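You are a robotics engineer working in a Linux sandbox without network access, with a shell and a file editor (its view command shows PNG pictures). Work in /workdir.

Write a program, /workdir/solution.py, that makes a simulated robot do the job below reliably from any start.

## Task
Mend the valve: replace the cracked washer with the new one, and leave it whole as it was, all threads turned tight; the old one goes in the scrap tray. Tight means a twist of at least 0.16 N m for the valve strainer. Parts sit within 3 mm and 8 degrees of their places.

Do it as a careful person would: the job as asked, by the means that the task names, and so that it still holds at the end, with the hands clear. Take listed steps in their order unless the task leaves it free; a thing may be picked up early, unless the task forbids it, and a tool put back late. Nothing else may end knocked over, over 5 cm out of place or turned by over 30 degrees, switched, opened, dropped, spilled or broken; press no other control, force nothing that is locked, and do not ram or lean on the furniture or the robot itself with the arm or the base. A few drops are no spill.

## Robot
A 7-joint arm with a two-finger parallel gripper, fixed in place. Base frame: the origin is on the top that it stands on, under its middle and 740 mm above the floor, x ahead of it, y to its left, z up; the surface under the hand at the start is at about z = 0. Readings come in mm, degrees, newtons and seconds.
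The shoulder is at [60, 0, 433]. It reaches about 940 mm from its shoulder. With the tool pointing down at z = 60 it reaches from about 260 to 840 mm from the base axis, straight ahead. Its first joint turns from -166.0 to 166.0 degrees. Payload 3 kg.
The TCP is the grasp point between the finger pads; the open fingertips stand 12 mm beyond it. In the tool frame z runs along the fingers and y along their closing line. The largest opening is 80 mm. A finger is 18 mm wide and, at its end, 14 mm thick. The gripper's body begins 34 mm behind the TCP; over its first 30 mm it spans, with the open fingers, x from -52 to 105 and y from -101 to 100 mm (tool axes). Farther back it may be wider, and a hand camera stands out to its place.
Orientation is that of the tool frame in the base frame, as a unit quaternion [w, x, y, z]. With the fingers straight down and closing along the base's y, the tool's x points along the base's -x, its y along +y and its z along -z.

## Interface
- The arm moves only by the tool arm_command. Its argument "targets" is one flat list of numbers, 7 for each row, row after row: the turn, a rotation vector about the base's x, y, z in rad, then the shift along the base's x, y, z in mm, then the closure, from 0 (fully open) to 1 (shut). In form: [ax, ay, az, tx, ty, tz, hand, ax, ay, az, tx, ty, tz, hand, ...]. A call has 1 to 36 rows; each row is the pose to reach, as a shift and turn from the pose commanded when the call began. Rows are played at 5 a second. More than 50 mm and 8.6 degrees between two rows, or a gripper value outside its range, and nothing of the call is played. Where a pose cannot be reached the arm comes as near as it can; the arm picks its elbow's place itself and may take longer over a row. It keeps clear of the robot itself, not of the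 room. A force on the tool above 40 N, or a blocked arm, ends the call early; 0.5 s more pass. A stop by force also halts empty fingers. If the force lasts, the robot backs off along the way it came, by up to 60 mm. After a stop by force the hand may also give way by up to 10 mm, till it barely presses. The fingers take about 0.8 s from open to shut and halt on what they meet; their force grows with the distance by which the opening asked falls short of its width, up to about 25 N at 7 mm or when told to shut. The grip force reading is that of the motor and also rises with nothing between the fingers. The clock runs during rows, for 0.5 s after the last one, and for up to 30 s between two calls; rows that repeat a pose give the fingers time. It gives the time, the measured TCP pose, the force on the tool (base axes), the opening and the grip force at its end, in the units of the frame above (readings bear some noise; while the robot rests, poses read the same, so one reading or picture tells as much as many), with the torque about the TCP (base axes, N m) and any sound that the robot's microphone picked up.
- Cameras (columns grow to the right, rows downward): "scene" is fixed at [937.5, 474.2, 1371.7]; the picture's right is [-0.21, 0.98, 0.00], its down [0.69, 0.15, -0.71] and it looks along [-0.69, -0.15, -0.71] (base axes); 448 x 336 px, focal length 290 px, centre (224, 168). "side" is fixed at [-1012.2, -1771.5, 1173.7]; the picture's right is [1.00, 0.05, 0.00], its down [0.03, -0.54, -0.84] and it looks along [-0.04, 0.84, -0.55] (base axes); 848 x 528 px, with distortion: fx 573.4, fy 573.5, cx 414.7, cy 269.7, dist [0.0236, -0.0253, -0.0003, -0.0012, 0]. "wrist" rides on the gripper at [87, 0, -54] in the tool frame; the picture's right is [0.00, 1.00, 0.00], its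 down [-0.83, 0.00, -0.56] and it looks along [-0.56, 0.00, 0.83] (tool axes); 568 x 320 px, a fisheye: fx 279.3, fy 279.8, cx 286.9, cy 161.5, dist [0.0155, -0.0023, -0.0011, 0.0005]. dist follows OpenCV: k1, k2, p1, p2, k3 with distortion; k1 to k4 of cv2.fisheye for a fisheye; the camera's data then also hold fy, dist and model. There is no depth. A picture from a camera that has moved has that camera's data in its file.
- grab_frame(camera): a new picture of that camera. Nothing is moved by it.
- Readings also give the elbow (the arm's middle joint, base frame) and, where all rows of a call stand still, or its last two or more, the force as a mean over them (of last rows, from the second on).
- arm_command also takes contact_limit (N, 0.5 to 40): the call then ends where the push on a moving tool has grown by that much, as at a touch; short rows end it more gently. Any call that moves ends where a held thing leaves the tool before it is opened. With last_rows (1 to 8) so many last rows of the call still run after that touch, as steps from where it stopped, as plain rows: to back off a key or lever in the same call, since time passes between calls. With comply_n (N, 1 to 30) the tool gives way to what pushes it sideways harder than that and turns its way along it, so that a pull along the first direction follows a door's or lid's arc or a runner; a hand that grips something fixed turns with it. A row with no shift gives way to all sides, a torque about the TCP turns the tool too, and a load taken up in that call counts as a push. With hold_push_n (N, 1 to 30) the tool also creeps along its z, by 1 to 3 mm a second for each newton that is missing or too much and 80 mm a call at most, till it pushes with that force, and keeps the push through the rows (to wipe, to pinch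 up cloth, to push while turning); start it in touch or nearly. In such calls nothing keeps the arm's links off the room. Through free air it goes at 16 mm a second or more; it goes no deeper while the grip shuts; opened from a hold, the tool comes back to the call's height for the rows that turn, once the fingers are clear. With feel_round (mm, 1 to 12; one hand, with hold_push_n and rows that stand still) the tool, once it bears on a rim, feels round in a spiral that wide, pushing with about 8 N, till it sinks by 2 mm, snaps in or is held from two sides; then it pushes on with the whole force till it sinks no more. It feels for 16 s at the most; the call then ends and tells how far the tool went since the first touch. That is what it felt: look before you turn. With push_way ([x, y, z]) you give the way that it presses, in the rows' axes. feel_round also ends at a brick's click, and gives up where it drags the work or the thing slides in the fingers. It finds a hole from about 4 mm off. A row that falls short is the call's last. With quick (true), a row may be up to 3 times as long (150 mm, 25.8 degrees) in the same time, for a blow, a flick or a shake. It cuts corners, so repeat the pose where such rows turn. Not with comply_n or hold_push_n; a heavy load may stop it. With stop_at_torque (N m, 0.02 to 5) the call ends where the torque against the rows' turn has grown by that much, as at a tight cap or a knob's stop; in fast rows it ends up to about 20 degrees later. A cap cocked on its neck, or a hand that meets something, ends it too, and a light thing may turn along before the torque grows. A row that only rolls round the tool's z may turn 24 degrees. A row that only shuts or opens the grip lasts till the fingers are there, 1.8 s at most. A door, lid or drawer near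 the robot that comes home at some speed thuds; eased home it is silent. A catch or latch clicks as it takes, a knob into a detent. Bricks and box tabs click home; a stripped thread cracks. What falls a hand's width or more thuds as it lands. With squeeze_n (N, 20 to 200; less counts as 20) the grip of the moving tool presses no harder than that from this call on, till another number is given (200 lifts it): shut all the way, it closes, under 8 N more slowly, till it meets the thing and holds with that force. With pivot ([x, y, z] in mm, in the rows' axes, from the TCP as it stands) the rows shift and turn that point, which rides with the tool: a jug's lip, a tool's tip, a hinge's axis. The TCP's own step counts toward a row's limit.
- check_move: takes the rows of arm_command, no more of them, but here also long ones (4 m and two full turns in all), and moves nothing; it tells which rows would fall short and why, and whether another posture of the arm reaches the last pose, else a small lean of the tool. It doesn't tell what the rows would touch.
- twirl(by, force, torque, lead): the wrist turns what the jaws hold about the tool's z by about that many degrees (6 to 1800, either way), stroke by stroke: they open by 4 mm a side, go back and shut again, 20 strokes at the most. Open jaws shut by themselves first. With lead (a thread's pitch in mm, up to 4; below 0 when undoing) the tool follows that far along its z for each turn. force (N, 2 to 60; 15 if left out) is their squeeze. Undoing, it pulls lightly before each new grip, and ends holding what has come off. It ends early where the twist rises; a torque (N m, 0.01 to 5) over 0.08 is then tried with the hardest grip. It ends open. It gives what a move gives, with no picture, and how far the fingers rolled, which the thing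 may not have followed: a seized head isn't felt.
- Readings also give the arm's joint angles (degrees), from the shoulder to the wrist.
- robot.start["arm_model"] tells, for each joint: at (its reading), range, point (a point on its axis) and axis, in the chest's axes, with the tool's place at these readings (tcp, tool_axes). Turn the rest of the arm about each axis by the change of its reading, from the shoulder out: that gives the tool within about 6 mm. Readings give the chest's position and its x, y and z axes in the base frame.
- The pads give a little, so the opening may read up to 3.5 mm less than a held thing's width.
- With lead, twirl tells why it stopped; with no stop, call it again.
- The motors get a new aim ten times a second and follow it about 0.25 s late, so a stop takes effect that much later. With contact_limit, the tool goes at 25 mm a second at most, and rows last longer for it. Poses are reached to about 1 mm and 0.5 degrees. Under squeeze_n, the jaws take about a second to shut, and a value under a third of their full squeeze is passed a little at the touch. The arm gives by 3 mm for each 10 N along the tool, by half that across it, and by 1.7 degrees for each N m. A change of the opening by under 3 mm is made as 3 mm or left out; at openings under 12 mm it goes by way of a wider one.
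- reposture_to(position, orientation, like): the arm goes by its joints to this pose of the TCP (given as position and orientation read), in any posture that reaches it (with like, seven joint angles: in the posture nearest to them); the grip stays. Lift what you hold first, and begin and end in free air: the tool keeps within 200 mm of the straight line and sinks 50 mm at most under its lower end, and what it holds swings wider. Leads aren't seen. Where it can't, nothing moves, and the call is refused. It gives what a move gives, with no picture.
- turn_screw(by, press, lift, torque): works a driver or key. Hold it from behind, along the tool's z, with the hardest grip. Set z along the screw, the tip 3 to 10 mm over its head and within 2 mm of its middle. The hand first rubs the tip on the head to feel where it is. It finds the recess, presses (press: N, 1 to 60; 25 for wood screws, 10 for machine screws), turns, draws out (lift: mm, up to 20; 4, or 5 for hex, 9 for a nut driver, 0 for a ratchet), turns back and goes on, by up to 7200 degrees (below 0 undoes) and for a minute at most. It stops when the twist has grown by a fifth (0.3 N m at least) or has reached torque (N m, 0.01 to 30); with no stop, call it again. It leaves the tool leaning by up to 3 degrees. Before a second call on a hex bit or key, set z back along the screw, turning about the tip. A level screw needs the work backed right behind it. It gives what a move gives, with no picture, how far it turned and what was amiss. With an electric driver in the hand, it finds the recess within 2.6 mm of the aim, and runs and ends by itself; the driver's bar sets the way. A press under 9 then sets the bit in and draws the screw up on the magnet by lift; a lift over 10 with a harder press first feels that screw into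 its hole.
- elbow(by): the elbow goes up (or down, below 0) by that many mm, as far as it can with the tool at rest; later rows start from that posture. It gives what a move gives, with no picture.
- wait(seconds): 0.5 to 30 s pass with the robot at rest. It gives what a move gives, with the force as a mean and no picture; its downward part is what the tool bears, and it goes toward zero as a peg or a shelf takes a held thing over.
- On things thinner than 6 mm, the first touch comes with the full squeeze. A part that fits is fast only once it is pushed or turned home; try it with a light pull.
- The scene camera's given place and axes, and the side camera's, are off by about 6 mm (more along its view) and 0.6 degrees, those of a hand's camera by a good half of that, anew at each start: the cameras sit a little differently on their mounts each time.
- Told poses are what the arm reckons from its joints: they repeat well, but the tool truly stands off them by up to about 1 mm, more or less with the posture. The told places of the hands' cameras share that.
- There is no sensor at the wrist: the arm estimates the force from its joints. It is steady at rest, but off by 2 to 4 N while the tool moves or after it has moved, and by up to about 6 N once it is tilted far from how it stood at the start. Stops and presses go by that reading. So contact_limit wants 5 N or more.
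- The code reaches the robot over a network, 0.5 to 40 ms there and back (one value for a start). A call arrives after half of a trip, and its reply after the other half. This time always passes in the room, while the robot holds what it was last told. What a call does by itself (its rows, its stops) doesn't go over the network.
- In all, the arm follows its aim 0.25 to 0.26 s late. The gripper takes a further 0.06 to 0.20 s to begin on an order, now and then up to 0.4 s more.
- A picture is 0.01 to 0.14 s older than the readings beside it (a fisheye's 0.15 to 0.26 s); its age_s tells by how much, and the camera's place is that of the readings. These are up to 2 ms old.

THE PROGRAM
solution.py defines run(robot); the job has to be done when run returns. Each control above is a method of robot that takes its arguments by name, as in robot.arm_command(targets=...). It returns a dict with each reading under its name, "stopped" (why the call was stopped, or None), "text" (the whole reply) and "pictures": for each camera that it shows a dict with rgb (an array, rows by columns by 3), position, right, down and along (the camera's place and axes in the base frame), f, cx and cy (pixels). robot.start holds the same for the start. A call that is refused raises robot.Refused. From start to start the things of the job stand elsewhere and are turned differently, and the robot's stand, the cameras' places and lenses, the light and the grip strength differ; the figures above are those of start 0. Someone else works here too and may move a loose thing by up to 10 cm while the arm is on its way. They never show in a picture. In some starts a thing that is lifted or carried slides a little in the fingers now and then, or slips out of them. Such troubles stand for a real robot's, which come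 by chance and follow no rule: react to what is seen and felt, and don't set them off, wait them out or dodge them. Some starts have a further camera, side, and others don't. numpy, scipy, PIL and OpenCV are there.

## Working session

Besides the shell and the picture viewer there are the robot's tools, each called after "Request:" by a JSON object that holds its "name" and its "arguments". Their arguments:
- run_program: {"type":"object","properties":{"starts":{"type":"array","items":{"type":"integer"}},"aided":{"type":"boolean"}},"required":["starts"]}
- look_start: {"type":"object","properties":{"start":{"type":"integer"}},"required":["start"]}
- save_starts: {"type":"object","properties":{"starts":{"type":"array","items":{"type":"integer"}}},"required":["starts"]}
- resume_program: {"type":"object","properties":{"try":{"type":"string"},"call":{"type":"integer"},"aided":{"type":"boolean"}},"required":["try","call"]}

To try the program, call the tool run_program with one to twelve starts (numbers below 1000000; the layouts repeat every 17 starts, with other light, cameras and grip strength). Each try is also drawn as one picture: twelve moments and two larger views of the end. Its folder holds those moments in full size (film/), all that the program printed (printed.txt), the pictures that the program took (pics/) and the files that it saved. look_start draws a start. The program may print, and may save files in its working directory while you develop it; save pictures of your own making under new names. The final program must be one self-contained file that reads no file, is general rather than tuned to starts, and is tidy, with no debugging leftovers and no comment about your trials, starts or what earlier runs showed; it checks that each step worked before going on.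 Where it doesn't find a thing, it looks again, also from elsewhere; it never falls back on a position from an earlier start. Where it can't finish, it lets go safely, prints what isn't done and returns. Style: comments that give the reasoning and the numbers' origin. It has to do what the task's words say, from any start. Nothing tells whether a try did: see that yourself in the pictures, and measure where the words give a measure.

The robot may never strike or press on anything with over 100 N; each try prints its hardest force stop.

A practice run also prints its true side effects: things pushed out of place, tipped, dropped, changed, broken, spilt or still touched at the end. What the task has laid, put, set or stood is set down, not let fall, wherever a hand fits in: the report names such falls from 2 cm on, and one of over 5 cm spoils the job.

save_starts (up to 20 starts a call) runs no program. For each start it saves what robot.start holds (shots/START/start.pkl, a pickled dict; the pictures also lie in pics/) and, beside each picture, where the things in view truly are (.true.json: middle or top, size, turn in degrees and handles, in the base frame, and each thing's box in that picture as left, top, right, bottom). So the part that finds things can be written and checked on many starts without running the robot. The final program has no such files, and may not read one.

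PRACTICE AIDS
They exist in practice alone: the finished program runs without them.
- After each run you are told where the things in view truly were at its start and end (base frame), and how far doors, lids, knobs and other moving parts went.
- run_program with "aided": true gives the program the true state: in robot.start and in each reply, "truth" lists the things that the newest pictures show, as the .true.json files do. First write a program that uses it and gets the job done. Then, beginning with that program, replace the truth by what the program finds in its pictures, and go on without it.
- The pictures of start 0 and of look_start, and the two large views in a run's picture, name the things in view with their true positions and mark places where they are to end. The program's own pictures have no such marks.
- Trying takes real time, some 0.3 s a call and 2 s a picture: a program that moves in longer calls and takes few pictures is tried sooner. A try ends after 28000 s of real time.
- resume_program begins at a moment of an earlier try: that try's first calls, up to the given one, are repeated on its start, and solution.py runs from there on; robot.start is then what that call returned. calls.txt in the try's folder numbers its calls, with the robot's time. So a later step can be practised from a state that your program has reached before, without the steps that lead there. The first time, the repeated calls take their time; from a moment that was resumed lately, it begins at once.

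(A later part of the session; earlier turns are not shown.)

```bash
cd /workdir && ls; wc -l src/*; cat build.py; cat src/a_vision.py
```

```text
aided.py
base_explore.py
bench.py
bshow.py
build.py
dev.py
drop.py
dv.py
e1.py
e2.py
e3.py
e4.py
ed.py
errs.pkl
jr.py
lib.py
mont.py
pics
pv.py
runs
sd.sh
shots
showlog.sh
sl.sh
sm.sh
solution.py
src
src_v1
src_v2
src_v3
start0
sx.sh
t1.py
t10.py
t11.py
t12.py
t13.py
t14.py
t15.py
t16.py
t17.py
t18.py
t19.py
t2.py
t20.py
t21.py
t22.py
t23.py
t24.py
t25.py
t26.py
t27.py
t28.py
t29.py
t3.py
t30.py
t31.py
t32.py
t4.py
t5.py
t6.py
t7.py
t8.py
t9.py
twist_head.py
v
x1.py
x2.py
x3.py
  290 src/a_vision.py
  157 src/b_things.py
  275 src/c_hand.py
  647 src/d_job.py
   40 src/z_dev.py
 1409 total
import sys,glob,re
mode=sys.argv[1] if len(sys.argv)>1 else 'dev'
s=''.join(open(f).read() for f in sorted(glob.glob('/workdir/src/[a-d]_*.py')))
if mode=='final': s=''.join(l for l in s.splitlines(True) if not l.rstrip().endswith('#dev'))
else:
    s+=open('/workdir/src/z_dev.py').read()
    for f in sys.argv[2:]: s+=open(f).read()
open('/workdir/solution.py','w').write(s); compile(s,'solution.py','exec'); print(len(s.splitlines()),'lines')
from contextlib import suppress
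from dataclasses import dataclass, replace
from heapq import heapify, heappop, heappush
from itertools import product

import cv2
import numpy as np
from scipy.spatial.distance import cdist
from scipy.spatial.transform import Rotation

UP = np.array([0.0, 0.0, 1.0])


def heading(degrees):
    return np.array([np.cos(np.radians(degrees)), np.sin(np.radians(degrees)), 0.0])


def at(point, z):
    return np.array([point[0], point[1], z], float)


def unit(vectors):
    return vectors / (np.linalg.norm(vectors, axis=-1, keepdims=True) + 1e-12)


def frames(poses):
    """Rotation matrices of poses. A pose is [x, y, z, rotation vector]."""
    return Rotation.from_rotvec(np.array(poses)[..., 3:]).as_matrix()


def tilt_of(pose):
    """The angle between a pose's z axis and the vertical."""
    return np.degrees(np.arccos(np.clip(frames(pose)[2, 2], -1, 1)))


def pose_at(point, yaw=0.0):
    return np.r_[point, np.radians(yaw) * UP]


def nudged(pose, change):
    """The pose shifted and turned (about its own origin) in the outer axes."""
    turn = Rotation.from_rotvec(change[3:]) * Rotation.from_rotvec(pose[3:])
    return np.r_[pose[:3] + change[:3], turn.as_rotvec()]


class Shape:
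    """Cylinders (radius, bottom, top) round the z axis, on an optional box (x, y, height)."""

    def __init__(self, cylinders=(), box=None, pattern=None):
        self.cylinders, self.box = list(cylinders), box
        self.pattern = pattern  # the cylinder whose wall is full of holes or coils
        self.height = max([top for _, _, top in cylinders] + ([box[2]] if box else []))
        self.size = box[0] if box else max(self.height, 2 * max(cylinders)[0])

    def middle(self, poses):
        return poses[..., :3] + self.height / 2 * frames(poses)[..., 2]

    def depth(self, tilt):
        """How far the lowest point lies under the origin when the axis leans by tilt degrees."""
        sine, cosine = abs(np.sin(np.radians(tilt))), np.cos(np.radians(tilt))
        if self.box:
            return 0.0
        return max(radius * sine - z * cosine for radius, *ends in self.cylinders for z in ends)

    def edges(self, eyes, spacing):
        """Points on the edges, their tangents and which of them each eye (n x 3) sees."""
        points, tangents = [], []

        def add(point, tangent):
            parts = np.broadcast_arrays(eyes[:, :1], *point, *tangent)
            points.append(np.stack(parts[1:4], -1))
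            tangents.append(np.stack(parts[4:], -1))

        def spread(length):
            count = max(1, round(length / spacing))
            return (np.arange(count) + 0.5) / count

        bearing = np.arctan2(eyes[:, 1:2], eyes[:, :1])
        distance = np.hypot(eyes[:, 1:2], eyes[:, :1])
        for radius, bottom, top in self.cylinders:
            angle = bearing + 2 * np.pi * spread(max(2 * np.pi * radius, 8 * spacing))
            for z in {bottom, top}:
                add((radius * np.cos(angle), radius * np.sin(angle), z), (-np.sin(angle), np.cos(angle), 0))
            for side in (-1, 1) if top > bottom else ():
                angle = bearing + side * np.arccos(radius / np.maximum(distance, radius))
                z = bottom + (top - bottom) * spread(top - bottom)
                add((radius * np.cos(angle), radius * np.sin(angle), z), (0, 0, 1))
        if self.box:
            # A box is dark all over, so only its outline shows: the foot of a side that
            # faces the eye, the top of one that doesn't. The rounded corners are left out.
            for x, y in ((1, 0), (-1, 0), (0, 1), (0, -1)):
                out, length = self.box[abs(y)] / 2, self.box[abs(x)] - 20
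                along = length * (spread(length) - 0.5)
                z = np.where(eyes[:, :1] * x + eyes[:, 1:2] * y > out, 0, self.box[2])
                add((x * out + y * along, y * out + x * along, z), (y, x, 0))
        points, tangents = np.concatenate(points, 1), np.concatenate(tangents, 1)
        return points, tangents, ~self.hides(points, eyes[:, None])

    def pattern_points(self, eyes):
        """Points on the patterned wall that face each eye, and points round it; which of them count."""
        radius, bottom, top = self.pattern
        across, z = (grid.ravel() for grid in np.meshgrid(np.linspace(-1, 1, 5), np.linspace(bottom + 2, top - 2, 6)))
        angle = np.arctan2(eyes[:, 1:2], eyes[:, :1]) + across
        wall = np.stack(np.broadcast_arrays(radius * np.cos(angle), radius * np.sin(angle), z), -1)
        around = Shape([(radius + 4, bottom - 4, top + 4)]).edges(eyes, self.size / 6)[0]
        beside = ~Shape([self.pattern]).hides(2 * around - eyes[:, None], eyes[:, None], 2.5)
        return (wall, True), (around, beside)

    def cloud(self, pose):
        """Points 4 mm apart on the edges, for keeping clear of them."""
        points = self.edges(1000 * UP[None], 4)[0][0]
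        if not self.cylinders:  # a dish or a tray: the inner edge of its 5 mm rim
            points = np.r_[points, points * (0.92, 0.92, 1)]
        elif self.box:  # a plate: its whole top
            shares = np.linspace(-0.5, 0.5, 12)
            points = np.r_[points, np.array(list(product(shares, shares, [1]))) * self.box]
        return pose[:3] + points @ frames(pose).T

    def hides(self, points, eyes, margin=-0.15):
        """Whether the cylinders, grown by the margin, lie between the points and the eyes."""
        ray = eyes - points
        rise = np.where(np.abs(ray[..., 2]) < 1e-6, 1e-6, ray[..., 2])
        nearest = -(points[..., :2] * ray[..., :2]).sum(-1) / ((ray[..., :2] ** 2).sum(-1) + 1e-9)
        hidden = np.zeros(nearest.shape, bool)
        for radius, bottom, top in self.cylinders:
            if top > bottom:
                a, b = (bottom - margin - points[..., 2]) / rise, (top + margin - points[..., 2]) / rise
                enter, leave = np.maximum(np.minimum(a, b), 0), np.maximum(a, b)
                closest = points[..., :2] + np.clip(nearest, enter, leave)[..., None] * ray[..., :2]
                hidden |= (leave > enter) & ((closest ** 2).sum(-1) < (radius + margin) ** 2)
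        return hidden


class View:
    """A picture of the wrist camera, with the hand's state when it was taken."""

    def __init__(self, picture, tcp, turn, gap, mount_error):
        self.picture, self.tcp, self.turn, self.gap = picture, tcp, turn, gap
        self.rgb = picture["rgb"].astype(np.float32)
        self.smooth = cv2.GaussianBlur(self.rgb, (0, 0), 0.8)
        gx, gy = (cv2.Sobel(self.smooth, cv2.CV_32F, *order, scale=1 / 8) for order in ((1, 0), (0, 1)))
        # Edge direction as a doubled angle, so that either contrast counts. Its length
        # nears 1 well above the grain, whatever the light.
        self.floor = 1.5 + 0.02 * self.smooth.mean(-1)
        energy = (gx * gx + gy * gy).sum(-1)
        self.fine = np.dstack([(gx * gx - gy * gy).sum(-1), 2 * (gx * gy).sum(-1)])
        self.fine /= (energy + 3 * self.floor ** 2)[..., None]
        self.coarse = cv2.GaussianBlur(self.fine, (0, 0), 1.2)
        # Detail under 7 px across, to which plain edges and shadows add nothing; from 0 to 1.
        grey, disc = cv2.GaussianBlur(self.rgb.mean(-1), (0, 0), 0.5), cv2.getStructuringElement(cv2.MORPH_ELLIPSE, (7, 7))
        bright, dark = (cv2.morphologyEx(grey, kind, disc) for kind in (cv2.MORPH_CLOSE, cv2.MORPH_OPEN))
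        contrast = (bright - dark) / (bright + 20)
        self.detail = cv2.GaussianBlur(contrast ** 2 / (contrast ** 2 + 0.12 ** 2), (0, 0), 1)
        self.screens = []  # shapes and poses of known things that hide what is behind them
        self.busy = np.zeros((0, 2))  # pixels that show other things
        self.mount(mount_error)

    def mount(self, error):
        """Corrects the told camera pose by a shift and a turn in the camera's own axes."""
        told = np.array([self.picture[key] for key in ("right", "down", "along")], float).T
        self.eye = self.picture["position"] + told @ error[:3]
        self.axes = told @ frames(error)

    def project(self, points):
        """Pixels of base-frame points, by OpenCV's fisheye model."""
        lens, local = self.picture, (points - self.eye) @ self.axes
        off_axis = np.hypot(local[..., 0], local[..., 1]) + 1e-9
        angle = np.arctan2(off_axis, local[..., 2])
        bent = angle * np.polyval([*lens["dist"][::-1], 1], angle * angle)
        return local[..., :2] * (bent / off_axis)[..., None] * (lens["f"], lens["fy"]) + (lens["cx"], lens["cy"])

    def rays(self, pixels):
        lens = self.picture
        matrix = np.array([[lens["f"], 0, lens["cx"]], [0, lens["fy"], lens["cy"]], [0, 0, 1]])
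        flat = cv2.fisheye.undistortPoints(np.array(pixels, float)[None], matrix, np.array(lens["dist"], float))[0]
        return unit(np.c_[flat, np.ones(len(flat))] @ self.axes.T)

    def shows(self, points, pixels):
        """Whether points are in the picture and behind neither a finger nor a known thing."""
        height, width = self.rgb.shape[:2]
        seen = (np.abs(pixels - (width / 2, height / 2)) < (width / 2 - 12, height / 2 - 3)).all(-1)
        local, eye = (points - self.tcp) @ self.turn, (self.eye - self.tcp) @ self.turn
        for face in (9, -9):
            share = (eye[0] - face) / np.maximum(eye[0] - local[..., 0], 1e-6)
            y = np.abs(eye[1] + share * (local[..., 1] - eye[1])) - self.gap / 2
            z = eye[2] + share * (local[..., 2] - eye[2])
            # A held part shows right up to the pads; farther things stay clear of their blurred edges.
            margin = 0.3 + 4 * (1 - share)
            seen &= ~((share < 1) & (z < 12.5 + margin) & (y > -margin) & (y < 15 + margin + np.maximum(-z - 4, 0)))
        for shape, pose in self.screens:
            seen &= ~shape.hides((points - pose[:3]) @ frames(pose), (self.eye - pose[:3]) @ frames(pose), 2)
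        return seen

    def outline(self, shape, poses, spacing):
        """For n poses: the shape's edge points, their pixels, normals there and visibility."""
        turns, origins = frames(poses), poses[:, None, :3]
        local, tangents, seen = shape.edges(((self.eye - origins) @ turns)[:, 0], spacing)
        points = origins + local @ turns.transpose(0, 2, 1)
        pixels = self.project(points)
        along = unit(self.project(points + 0.1 * tangents @ turns.transpose(0, 2, 1)) - pixels)
        return local, pixels, along[..., ::-1] * (1, -1), seen & self.shows(points, pixels)


def sample(image, pixels):
    """Bilinear values of an image at any array of pixels (remap wants them in short rows)."""
    count, channels = pixels.size // 2, image.shape[2:]
    rows = np.resize(pixels.astype(np.float32), (count // 1024 + 1, 1024, 2))
    values = cv2.remap(image, rows, None, cv2.INTER_LINEAR, borderMode=cv2.BORDER_REPLICATE)
    return values.reshape(-1, *channels)[:count].reshape(pixels.shape[:-1] + channels)


def match(view, shape, poses, shifts=np.zeros((1, 3)), coarse=False):
    """How well the picture's edges run along the shape's, from 0 (chance) to 1.

    Gives n x m scores for n poses, each moved by m shifts so small that the outline keeps its form.
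    """
    spacing = shape.size / 8 if coarse else shape.size / 24
    _, pixels, normals, seen = view.outline(shape, poses, spacing)
    middles = shape.middle(poses)[:, None]
    pixels = pixels[:, None] + (view.project(middles + shifts) - view.project(middles))[:, :, None]
    found = sample(view.coarse if coarse else view.fine, pixels)
    x, y = np.moveaxis(normals, -1, 0)
    doubled = np.stack([x * x - y * y, 2 * x * y], -1)
    # The worst of four edge directions counts, or any rim or shadow would pass for half a shape.
    weights = 1 + doubled @ [[1, 0, -1, 0], [0, 1, 0, -1]]
    # Nor must a shape that is mostly hidden win by the few points that are left.
    least = 0.3 * weights.sum(1, keepdims=True)
    weights *= seen[..., None]
    weights /= np.maximum(weights.sum(1, keepdims=True), least)
    return (np.einsum("nmki,nki->nmk", found, doubled) @ weights).min(-1)


def likeness(view, shape, poses, shifts=np.zeros((1, 3)), coarse=False):
    """Like match. But bright steel mirrors the table and shows little outline, so its pattern counts too."""
    score = match(view, shape, poses, shifts, coarse)
    if not shape.pattern:
        return score
    turns, origins, middles = frames(poses), poses[:, None, :3], shape.middle(poses)[:, None]
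    moves = (view.project(middles + shifts) - view.project(middles))[:, :, None]
    for sign, (local, counts) in zip((1, -1), shape.pattern_points(((view.eye - origins) @ turns)[:, 0])):
        points = origins + local @ turns.transpose(0, 2, 1)
        pixels = view.project(points)
        weights = (counts & view.shows(points, pixels))[:, None]
        score += sign * (sample(view.detail, pixels[:, None] + moves) * weights).sum(-1) / np.maximum(weights.sum(-1), 15)
    return score / 2


def edge_pixels(view, pixels, normals, window):
    """The strongest near edge along each normal, to a fraction of a pixel, and its weight."""
    steps = np.arange(-window - 1, window + 1.01, 0.5)
    profile = sample(view.smooth, pixels[:, None] + steps[:, None] * normals[:, None])
    slope = np.linalg.norm(profile[:, 2:] - profile[:, :-2], axis=-1)
    before, here, after, steps = slope[:, :-2], slope[:, 1:-1], slope[:, 2:], steps[2:-2]
    clear = here ** 2 / (here ** 2 + 12 * sample(view.floor, pixels[:, None]) ** 2)
    clear *= (here >= before) & (here > after)
    best = (np.arange(len(pixels)), np.argmax(clear * here ** 0.5 * np.exp(-(steps / window) ** 2), 1))
    bend = np.maximum(2 * here[best] - before[best] - after[best], 1e-6)
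    offset = steps[best[1]] + np.clip(0.25 * (after[best] - before[best]) / bend, -0.25, 0.25)
    return pixels + offset[:, None] * normals, clear[best]


def edge_misses(view, shape, pose, window):
    """Pairs the shape's edges with the picture's; gives the weighted misses as a function of pose."""
    local, pixels, normals, seen = (part[0] for part in view.outline(shape, pose[None], min(shape.size / 24, 2.5)))
    if not seen.any():
        return lambda pose: np.zeros(0)
    local, pixels, normals = local[seen], pixels[seen], normals[seen]
    found, weight = edge_pixels(view, pixels, normals, window)
    weight = np.sqrt(weight) / (1 + ((found - pixels) ** 2).sum(1) / (0.5 * window) ** 2)
    return lambda pose: weight * ((view.project(pose[:3] + local @ frames(pose).T) - found) * normals).sum(1)


def improve(misses, values, spreads):
    """One Gauss-Newton step on the misses, each value held to 0 by its spread (0: fixed)."""
    now, free = misses(values), np.flatnonzero(spreads)
    slopes = np.array([(misses(values + 1e-3 * np.diag(spreads)[i]) - now) / 1e-3 for i in free]).T
    step = np.linalg.solve(slopes.T @ slopes + np.eye(len(free)), slopes.T @ now + values[free] / spreads[free])
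    values = values.copy()
    values[free] -= step * spreads[free]
    return values


def refine(views, shape, pose, spreads, windows):
    """Fits a pose to the pictures' edges, which are sought in ever narrower windows (px)."""
    change = np.zeros(6)
    for window in windows:
        parts = [edge_misses(view, shape, nudged(pose, change), window) for view in views]
        change = improve(lambda tried: np.concatenate([part(nudged(pose, tried)) for part in parts]),
                         change, np.array(spreads, float))
    return nudged(pose, change)
```

```bash
cd /workdir && cat src/b_things.py
```

```text
# ---------------------------------------------------------------------------------------------
# The things. Sizes in mm, measured by fitting these outlines to close-up pictures.

PLATE = (119.4, 99.1, 18.7)
BODY = Shape([(30, 18.7, 46), (26, 46, 57.7), (22, 57.7, 70)])
STEM_TOP = 124.5
WASHER = Shape([(16.5, 0, 9), (4, 0, 0), (4, 9, 9)])
POPPET = Shape([(17.5, 0, 3.9), (8.5, 3.9, 15.9), (4, 0, 0), (4, 15.9, 15.9)])
SPRING = Shape([(6.5, 1, 24), (4.7, 1, 1), (4.7, 24, 24)], pattern=(6.5, 1, 24))
STRAINER = Shape([(25.8, 0, 13.2), (25.2, 13.2, 70.2), (22, 73.2, 73.2), (21.5, 0, 0)], pattern=(25.2, 18.5, 65))


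@dataclass(eq=False)
class Thing:
    name: str
    shape: Shape
    tint: str
    least_match: float
    floor: float = 0.0  # height of the surface that it offers to a part
    tilts: tuple = (0,)  # angles of its axis to the vertical at which it can rest
    seat: float = 0.0  # height of its foot in the whole valve
    hold: float = 0.0  # height over its foot at which the pads press ...
    width: float = 0.0  # ... its width there ...
    ledge: float = 0.0  # ... and the height that the fingertips must stay above
    close_to: float = 0.0  # the opening that the fingers are told
    play: float = 0.9  # how far off the stem's axis it still goes on
    pose: np.ndarray = None  # where it was last seen or left
    placed: bool = True  # false from a grip until it has been set down

    @property
    def middle(self):
        return self.shape.middle(self.pose)

    def left_at(self, pose):
        """Whether a pose is the upright one in which it was last seen or set down."""
        known = self.placed and self.pose is not None
        return known and tilt_of(pose) < 5 and np.linalg.norm(self.shape.middle(pose) - self.middle) < 4

    def covers(self, points, margin=0):
        """Which of the points lie over its box."""
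        local = (points - self.pose[:3]) @ frames(self.pose)
        return (np.abs(local[:, :2]) < np.array(self.shape.box[:2]) / 2 + margin).all(1)


def valve_shape(stack):
    """What shows of the valve with these parts on it."""
    cylinders = []
    for part in stack:
        if part.shape is STRAINER:
            return Shape([(r, part.seat + low, part.seat + high) for r, low, high in STRAINER.cylinders], PLATE)
        cylinders += [(r, part.seat + low, part.seat + high) for r, low, high in part.shape.cylinders if high > low]
    cylinders = cylinders or [(16, 75.6, 75.6)]
    return Shape(cylinders + [(3.5, 75.6, STEM_TOP - 1), (2.6, STEM_TOP, STEM_TOP)], PLATE)


def square_grid(reach, step):
    steps = step * np.arange(-round(reach / step), round(reach / step) + 1)
    return np.array([(x, y, 0) for x in steps for y in steps])


def tint(view, shape, pose):
    """The colour just inside a shape's outline, by name."""
    _, pixels, _, seen = view.outline(shape, pose[None], shape.size / 24)
    if not seen.any():
        return "none"
    middle = view.project(shape.middle(pose))
    inside, outside = (np.median(sample(view.smooth, middle + share * (pixels[seen] - middle)), 0) + 3
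                       for share in (0.75, 1.25))
    red, green, blue = inside
    if red > 1.6 * green:
        return "red"
    if red > 1.7 * blue:
        return "brass"
    if blue > 1.6 * red:
        return "blue"
    return "dark" if not shape.cylinders and green < 0.7 * outside[1] else "grey"


def candidates(view, shape, tilt, places, cell, count):
    """The best distinct poses of a shape that rests at a tilt near one of the places, a cell apart."""
    places = places[view.shows(places, view.project(places))] + shape.depth(tilt) * UP
    shifts, scores, poses = square_grid(0.4 * cell, 0.2 * cell), [], []
    yaws = range(0, 180, 8) if shape.box else range(0, 360, 12 if tilt > 45 else 30) if tilt % 180 else (0,)
    for yaw in yaws if len(places) else ():
        turn = Rotation.from_euler("ZY", [yaw, tilt], degrees=True).as_rotvec()
        tried = np.c_[places, np.tile(turn, (len(places), 1))]
        score = likeness(view, shape, tried, shifts, coarse=True)
        tried[:, :3] += shifts[score.argmax(1)]
        scores.extend(score.max(1))
        poses.extend(tried)
    return distinct(shape, [poses[index] for index in np.argsort(scores)[::-1][:400]], shape.size / 6, count)


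def distinct(shape, poses, distance, count):
    """The first few of the poses whose middles lie that far apart."""
    kept = []
    for pose in poses:
        if len(kept) < count and all(np.linalg.norm(shape.middle(pose) - shape.middle(other)) > distance for other in kept):
            kept.append(pose)
    return kept


def settle(views, shape, pose, askew=False):
    """The exact pose near a rough one, and its likeness in all the views."""
    pixel = np.linalg.norm(views[-1].eye - pose[:3]) / views[-1].picture["f"]
    shifts, arm = square_grid(4 * pixel, pixel), pose[:3] - shape.middle(pose)
    swings = np.radians(range(-9, 10, 3) if 40 < tilt_of(pose) < 135 else [0])[:, None] * UP
    poses = np.array([nudged(pose, change) for change in np.c_[np.cross(swings, arm), swings]])
    swing, shift = divmod(sum(likeness(view, shape, poses, shifts) for view in views).argmax(), len(shifts))
    rough = nudged(poses[swing], pose_at(shifts[shift]))
    if shape.box:
        pose = refine(views, shape, rough, [3, 3, 1, 0, 0, 0.1], (6, 5, 4, 3, 2, 1.5))
    elif askew:
        pose = refine(views, shape, rough, [4, 4, 3, 0.2, 0.2, 0.2], (6, 5, 4, 3, 2, 1.5))
    else:
        pose = refine(views, shape, rough, [2, 2, 0.15, 0.01, 0.01, 0.1], (3, 2, 1.5, 1.5))
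    # A pattern's own edges can lead that fit astray.
    poses = np.array([pose, rough] if shape.pattern else [pose])
    scores = np.maximum([likeness(view, shape, poses)[:, 0] for view in views], 0).prod(0) ** (1 / len(views))
    # The freer fit suits any picture a little better, which is taken off again.
    return scores.max() - 0.06 * askew, poses[scores.argmax()]


def calibrate(views, shape, poses):
    """The camera's mount error and the shape's one pose that suit all the views at once."""
    spreads = np.array([5, 5, 0, 0, 0, 0.1, 3, 3, 4, 0.006, 0.006, 0.006])
    # One view may mistake the plate's sides for each other; all get the turn that suits them best.
    turned = np.array([[np.r_[pose[:3], other[3:]] for other in poses] for pose in poses])
    poses = turned[:, np.argmax(sum(match(view, shape, tried, coarse=True) for view, tried in zip(views, turned)))]
    values, first = np.zeros(12), poses[0] * [1, 1, 0, 0, 0, 1]

    def misses(values):
        for view in views:
            view.mount(values[6:])
        return 3 * np.concatenate([part(nudged(first, values[:6])) for part in parts])

    for window in (4, 4, 3, 2, 1.5, 1.5):
        parts = [edge_misses(view, shape, pose, window) for view, pose in zip(views, poses)]
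        values = improve(misses, improve(misses, values, spreads), spreads)
        misses(values)
        poses = [nudged(first, values[:6])] * len(views)
    return values[6:], poses[0]


def standing_points(first, second):
    """Points above the table, from corners that are tracked between two neighbouring views."""
    grey = [cv2.createCLAHE(2, (4, 4)).apply(view.smooth.mean(-1).astype(np.uint8)) for view in (first, second)]
    corners = cv2.goodFeaturesToTrack(grey[0], 2500, 0.001, 4)
    tracked = cv2.calcOpticalFlowPyrLK(grey[0], grey[1], corners, None, winSize=(15, 15), maxLevel=4)[0]
    back = cv2.calcOpticalFlowPyrLK(grey[1], grey[0], tracked, None, winSize=(15, 15), maxLevel=4)[0]
    a, b, base = first.rays(corners[:, 0]), second.rays(tracked[:, 0]), second.eye - first.eye
    across = np.cross(a, b)
    points = first.eye + a * ((np.cross(base, b) * across).sum(1) / ((across ** 2).sum(1) + 1e-12))[:, None]
    sound = (np.abs(back - corners).max((1, 2)) < 0.5) & (np.abs(unit(across) @ base) < 1)
    return points[sound & (points[:, 2] > 20) & (points[:, 2] < first.tcp[2] - 80)]
```

```bash
cd /workdir && cat src/c_hand.py; cat src/z_dev.py
```

```text
# ---------------------------------------------------------------------------------------------
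# The hand. Its attitude is (twist, pitch, roll) in degrees. The twist is the way that the camera
# looks, counted from straight away from the robot; a positive pitch raises the camera's side.

SHOULDER = np.array([60.0, 0.0, 433.0])
CAMERA = np.array([87.0, 0.0, -54.0])  # in the tool frame
FINGERS_DOWN = np.diag([-1.0, 1.0, -1.0])
TWISTS = range(-100, 191, 10)  # the last joint allows -119 to 209


class Mishap(Exception):
    """A step went wrong in a way that another look and another try may mend."""


class OutOfReach(Mishap):
    pass


def azimuth(point):
    return np.degrees(np.arctan2(point[1] - SHOULDER[1], point[0] - SHOULDER[0]))


def apart(a, b):
    """Level distance."""
    return np.linalg.norm(a[..., :2] - b[..., :2], axis=-1)


def wrist(tcp, turn):
    """The wrist joint: by the arm's model 207 mm behind the TCP and 88 mm toward the robot."""
    out, along = heading(azimuth(tcp)), turn[:, 2]
    return tcp - 207 * along - 88 * unit(out - along * (out @ along))


def orientation(tcp, attitude):
    """The tool's axes for an attitude, leaning as much as the arm needs close to its base."""
    twist, pitch, roll = attitude
    asked = Rotation.from_euler("ZYX", [azimuth(tcp) + twist, pitch, roll], degrees=True).as_matrix() @ FINGERS_DOWN
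    out = heading(azimuth(tcp))
    for lean in np.radians(range(45)):
        turn = Rotation.from_rotvec(lean * np.cross(UP, out)).as_matrix() @ asked
        # The arm's links are 327 and 393 mm long. The elbow's limit keeps the wrist 222 mm from
        # the shoulder, and the wrist's lets the tool bend 20 degrees outward from the forearm.
        line = wrist(tcp, turn) - SHOULDER
        span = np.linalg.norm(line)
        bend = np.arccos(min((393 ** 2 + span ** 2 - 327 ** 2) / (2 * 393 * span), 1))
        forearm = np.arctan2(line[2], line @ out) - bend
        if span > 222 and np.arctan2(turn[2, 2], turn[:, 2] @ out) - forearm < np.radians(20):
            break
    return turn


def polar(tcp, attitude):
    return np.r_[apart(tcp, SHOULDER), azimuth(tcp), tcp[2], attitude]


def arc(start, end, step, swing):
    """Poses between two polar ones, round the robot's base, at most step mm and swing degrees apart."""
    count = 1
    while True:
        between = np.linspace(start, end, count + 1)
        points = [at(SHOULDER + row[0] * heading(row[1]), row[2]) for row in between]
        turns = Rotation.from_matrix([orientation(point, row[3:]) for point, row in zip(points, between)])
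        excess = max(np.linalg.norm(np.diff(points, axis=0), axis=1).max() / step,
                     np.degrees((turns[1:] * turns[:-1].inv()).magnitude().max()) / swing)
        if excess <= 1:
            return list(zip(points, turns.as_matrix()))[1:]
        count = int(count * excess) + 1


def crowding(points, tcp, turn, gap):
    """How near the hand comes to the points and the table: 0 is well clear, 12 a near miss, over 100 a touch."""
    local = (points - tcp) @ turn
    local[:, 1] = np.abs(local[:, 1])
    boxes = (((-9, gap / 2, -34), (9, gap / 2 + 14, 12), 2),  # a finger
             ((-11, gap / 2, -34), (11, gap / 2 + 28, -8), 2),  # its wider root
             ((-52, 0, -130), (52, 101, -34), 12),  # the gripper's body
             ((0, 0, -130), (110, 55, -34), 12),  # the camera
             ((-55, 0, -260), (55, 55, -130), 20))  # the arm's last link
    total = max(0, 90 - np.linalg.norm(points - wrist(tcp, turn), axis=1).min(initial=90))
    for low, high, margin in boxes:
        clearance = np.maximum(low - local, local - high).max(1).min(initial=margin)
        total += 12 * (1 - clearance / margin) + 100 * (clearance < 0)
        if margin > 2:
            lowest = tcp[2] + np.minimum(turn[2] * (low[0], -high[1], low[2]), turn[2] * high).sum()
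            total += 6 * max(0, 5 - lowest) + 100 * (lowest < 0)
    return total


class Hand:
    def __init__(self, robot):
        self.robot, self.mount_error, self.closure = robot, np.zeros(6), 0.0
        self.part = None  # what it holds ...
        self.width = self.grasp = None  # ... how wide that is, and its pose in the tool frame
        self.read(robot.start)
        # Rows count from the commanded pose, which the readings miss by up to a millimetre.
        self.aim, self.aimed_turn = self.tcp, self.turn
        self.attitude = (self.coordinates()[3], 0, 0)

    def read(self, reply):
        self.tcp, self.gap, self.squeeze = np.array(reply["position"], float), reply["finger_gap"], reply["grip_force"]
        # How far the elbow has swung aside, or the forearm has rolled beyond the usual.
        self.contortion = max(abs(reply["joint angles"][2]), abs(reply["joint angles"][4]) - 35)
        self.turn = Rotation.from_quat(np.roll(reply["orientation"], -1)).as_matrix()
        log_reply(reply)  #dev
        return reply

    def check_grip(self):
        if self.part:
            self.part.pose = self.held_pose()
            # Empty fingers read 0.1 N, unless they are shut on each other.
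            if self.squeeze < 2 or not 0.75 * self.width < self.gap < self.width + 3:
                name, self.part = self.part.name, None
                raise Mishap(f"the {name} isn't in the fingers")

    def coordinates(self):
        yaw, pitch, roll = Rotation.from_matrix(self.aimed_turn @ FINGERS_DOWN).as_euler("ZYX", degrees=True)
        twist = (yaw - azimuth(self.aim) + 135) % 360 - 135
        return polar(self.aim, (twist, pitch, roll))

    def rows(self, path):
        return [float(value) for point, turn in path for value in
                (*Rotation.from_matrix(turn @ self.aimed_turn.T).as_rotvec(), *(point - self.aim), self.closure)]

    def reaches(self, legs):
        stops = [self.coordinates()] + [polar(*leg) for leg in legs]
        return self.can_follow([pose for start, end in zip(stops, stops[1:]) for pose in arc(start, end, 120, 25)])

    def can_follow(self, path):
        return "would fall short" not in self.robot.check_move(targets=self.rows(path))["text"]

    def play(self, path, **limits):
        """One call along the poses; tells whether it ran to its end."""
        reply = self.read(self.robot.arm_command(targets=self.rows(path), **limits))
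        arrived = not reply["stopped"] and "out of reach" not in reply["text"]
        if arrived:
            self.aim, self.aimed_turn = path[-1]
        elif "row's line" in reply["text"]:
            way = unit(path[-1][0] - self.aim)
            self.aim = self.aim + way * ((self.tcp - self.aim) @ way)
            self.aimed_turn = min(path, key=lambda pose: np.linalg.norm(pose[0] - self.tcp))[1]
        else:
            self.aim, self.aimed_turn = self.tcp, self.turn
        self.check_grip()
        return arrived

    def try_move(self, tcp, attitude=None, step=35, **limits):
        self.attitude = self.attitude if attitude is None else attitude
        log("move", tcp, np.array(self.attitude), limits or "")  #dev
        path = arc(self.coordinates(), polar(tcp, self.attitude), step, 8)
        if all(self.play(path[first:first + 36], **limits) for first in range(0, len(path), 36)):
            return True
        if attitude is not None:  # the turn was cut short
            self.attitude = (self.coordinates()[3], *attitude[1:])
        return False

    def move(self, tcp, attitude=None, **options):
        if not self.try_move(tcp, attitude, **options):
            raise Mishap("the arm was stopped on its way")

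    def reposture(self, tcp, attitude):
        """Goes to a pose by the joints, to end with the elbow straight up; tells whether it could."""
        quaternion = np.roll(Rotation.from_matrix(orientation(tcp, attitude)).as_quat(), 1)
        posture = [float(angle) for angle in (azimuth(tcp), 0, 0, 130, 0, 60, -attitude[0])]
        log("reposture", tcp)  #dev
        try:
            self.read(self.robot.reposture_to(position=tcp.tolist(), orientation=quaternion.tolist(), like=posture))
        except self.robot.Refused:
            return False
        self.aim, self.aimed_turn, self.attitude = self.tcp, self.turn, attitude
        return True

    def unhook(self, tcp, attitude):
        """An arm that is bent round the mast on the robot's stand gets free outward and backward."""
        self.try_move(at(self.aim, tcp[2]))
        side = np.sign(azimuth(self.aim))
        for _ in range(5):
            if self.reaches([(tcp, attitude)]) or self.reposture(tcp, attitude):
                return
            start = self.coordinates()
            for swing, radius in product((45, 20, 0), (400, 520, 620)):
                path = arc(start, (radius, start[1] + swing * side, tcp[2], -60 * side, 0, 0), 35, 8)
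                if self.can_follow(path):
                    self.play(path)
                    self.attitude = (-60 * side, 0, 0)
                    break

    def move_high(self, tcp, attitude):
        """Rises and goes to a pose high above the table, with the elbow back over the arm's plane.

        With the elbow swung aside, the arm soon meets its joints' limits or the robot's body.
        """
        self.try_move(at(self.aim, tcp[2]))
        if self.contortion > 30 or not self.reaches([(tcp, attitude)]):
            self.reposture(tcp, attitude)
        self.move(tcp, attitude)

    def feel_to(self, z, step=3, force=6):
        """A gentle move straight up or down; tells whether the way was free.

        The force reading is off by up to 4 N, so a stop counts only if a second try gains nothing.
        """
        for _ in range(6):
            before = self.tcp
            if self.try_move(at(self.aim, z), step=step, contact_limit=force):
                return True
            if abs(self.tcp[2] - before[2]) < 1:
                break
        return False

    def open(self, gap):
        self.part, self.closure = None, 1 - gap / 80
        log("open", gap)  #dev
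        self.play([(self.aim, self.aimed_turn)] * 2)

    def grip(self, part, width):
        self.open(min(part.close_to, width - 3))
        self.part, self.width, part.placed = part, width, False
        middle, axis = (part.middle - self.tcp) @ self.turn, frames(part.pose)[:, 2] @ self.turn
        # The pads centre the part and turn it square to themselves.
        middle[1] = 0
        axis = unit(axis * ((1, 0, 1) if abs(axis[1]) < 0.7 else (0, 1, 0.01)))
        # A washer or a spring is the same either way up: its top is the end nearer the camera.
        if 180 not in part.tilts and axis @ (0.26, 0, -0.97) < 0:
            axis = -axis
        across = unit(np.cross((0, 1, 0), axis))
        turn = Rotation.from_matrix(np.c_[across, np.cross(axis, across), axis])
        self.grasp = np.r_[middle - part.shape.height / 2 * axis, turn.as_rotvec()]
        self.check_grip()

    def twirl(self, **settings):
        reply = self.read(self.robot.twirl(**settings))
        self.aim, self.aimed_turn = self.tcp, self.turn
        return reply

    def held_pose(self):
        return np.r_[self.tcp + self.turn @ self.grasp[:3], Rotation.from_matrix(self.turn @ frames(self.grasp)).as_rotvec()]

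    def look(self):
        """A picture at rest (it is up to 0.26 s old), in which a held part is measured anew."""
        self.read(self.robot.wait(seconds=0.5))
        self.check_grip()
        # After stops the commanded pose is only reckoned; readings in free air pull it right again.
        drift = self.tcp - self.aim
        self.aim = self.aim + drift * (0.2 if np.linalg.norm(drift) < 1.3 else 1)
        picture = self.robot.grab_frame(camera="wrist")["pictures"]["wrist"]
        view = View(picture, self.tcp, self.turn, self.gap, self.mount_error)
        log_view(view, drift)  #dev
        # The spring's coils blur its outline by more than the pads misplace it.
        if self.part and self.part.shape is not SPRING:
            self.measure_grasp(view)
            self.part.pose = self.held_pose()
        return view

    def measure_grasp(self, view):
        """The part may have slid between the pads or swung about their closing line."""
        shape, pose = self.part.shape, self.held_pose()
        arm = pose[:3] - shape.middle(pose)
        changes = np.array(list(product(range(-24, 25, 3), (-3, -1.5, 0, 1.5, 3))))
        swings = np.radians(changes[:, :1]) * self.turn[:, 1]
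        shifts = np.cross(swings, arm) + changes[:, 1:] * self.turn[:, 0]
        poses = np.array([nudged(pose, change) for change in np.c_[shifts, swings]])
        slides = np.array(list(product([0], (-0.5, 0, 0.5), np.arange(-8, 12, 0.4))))
        # Of poses that look alike, the least change is the likeliest.
        scores = match(view, shape, poses, slides @ self.turn.T)
        scores -= (np.abs(changes) @ (0.012, 0.05))[:, None] + 0.008 * np.abs(slides[:, 2])
        change, slide = np.unravel_index(scores.argmax(), scores.shape)
        pose = nudged(poses[change], pose_at(self.turn @ slides[slide]))
        pose = refine([view], shape, pose, [1, 1, 1, 0.02, 0.02, 0.02], (3, 2, 2, 1.5, 1.5))
        score = match(view, shape, pose[None]).item()
        log_fit(view, "held " + self.part.name, shape, pose, score, (pose - self.held_pose())[:3] @ self.turn, changes[change])  #dev
        if score > 0.3:
            turn = Rotation.from_matrix(self.turn.T @ frames(pose))
            self.grasp = np.r_[(pose[:3] - self.tcp) @ self.turn, turn.as_rotvec()]


import pickle, time, os
np.set_printoptions(precision=2, suppress=True, linewidth=200)
_log = open('log.txt', 'a'); _n = [0]; _t = [0]
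def log(*a, loud=False):
    print(*[round(float(x), 2) if isinstance(x, float) else x for x in a], file=_log, flush=True)
    if loud: print(_t[0], *a)
def log_reply(r):
    _t[0] = r['time']
    extra = [l[:170] for l in r['text'].split('\n') if l.split(':')[0] not in ('time','position','orientation','ft_force','torque','finger_gap','grip_force','joint angles','elbow','chest position','chest axes',"joints allow a turn about the tool's z of",'mean force','stops so far')]
    log('   t', r['time'], 'p', r['position'], 'F', r['ft_force'], 'Tz', r['torque'][2], 'gap', r['finger_gap'], r['grip_force'], 'j', np.round(r['joint angles']).astype(int), extra or '')
def log_view(v, drift):
    v.n = _n[0]; _n[0] += 1; log('LOOK', v.n, 'cpu', time.process_time(), 'drift', drift)
    pickle.dump((v.picture, v.tcp, v.turn, v.gap, v.eye, v.axes), open(f'view_{v.n:03d}.pkl', 'wb'))
def log_fit(v, name, shape, pose, score, *more):
    log('FIT', v.n, name, float(score), pose[:3], 'tilt', float(np.degrees(np.arccos(min(1, frames(pose)[2, 2])))), *more)
    with open('fits.pkl', 'ab') as f: pickle.dump((v.n, name, shape.cylinders, shape.box, pose, score), f)
def log_map(job):
    pickle.dump((job.clutter, [s.pose for s in job.stands], job.hand.mount_error), open('map.pkl', 'wb'))
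_tries = []
def log_try(views, thing, pose, score, centre):
    _tries.append((score, pose, views, thing, centre))
def log_tries(found):
    _tries.sort(key=lambda t: -t[0])
    best = max(found, key=lambda f: f[0])[1] if found else None
    for i, (score, pose, views, thing, centre) in enumerate(_tries):
        if i == 0 or pose is best:
            log_fit(views[-1], thing.name, thing.shape, pose, score, [tint(v, thing.shape, pose) for v in views], 'mid', thing.shape.middle(pose).round(1), 'OK' if pose is best else 'no')
    _tries.clear()
class _Spy:
    def __init__(s, r): s.r = r
    def __getattr__(s, k): return getattr(s.r, k)
    def grab_frame(s, **k):
        r = s.r.grab_frame(**k)
        if 'truth' in r:
            log('TRUTH', '; '.join(f"{t['name']} {t.get('centre')} {t.get('tilt')}" for t in r['truth'] if any(w in t['name'] for w in ('washer', 'spring', 'poppet', 'strainer'))))
        return r
_run = run
def run(robot): _run(_Spy(robot))
```

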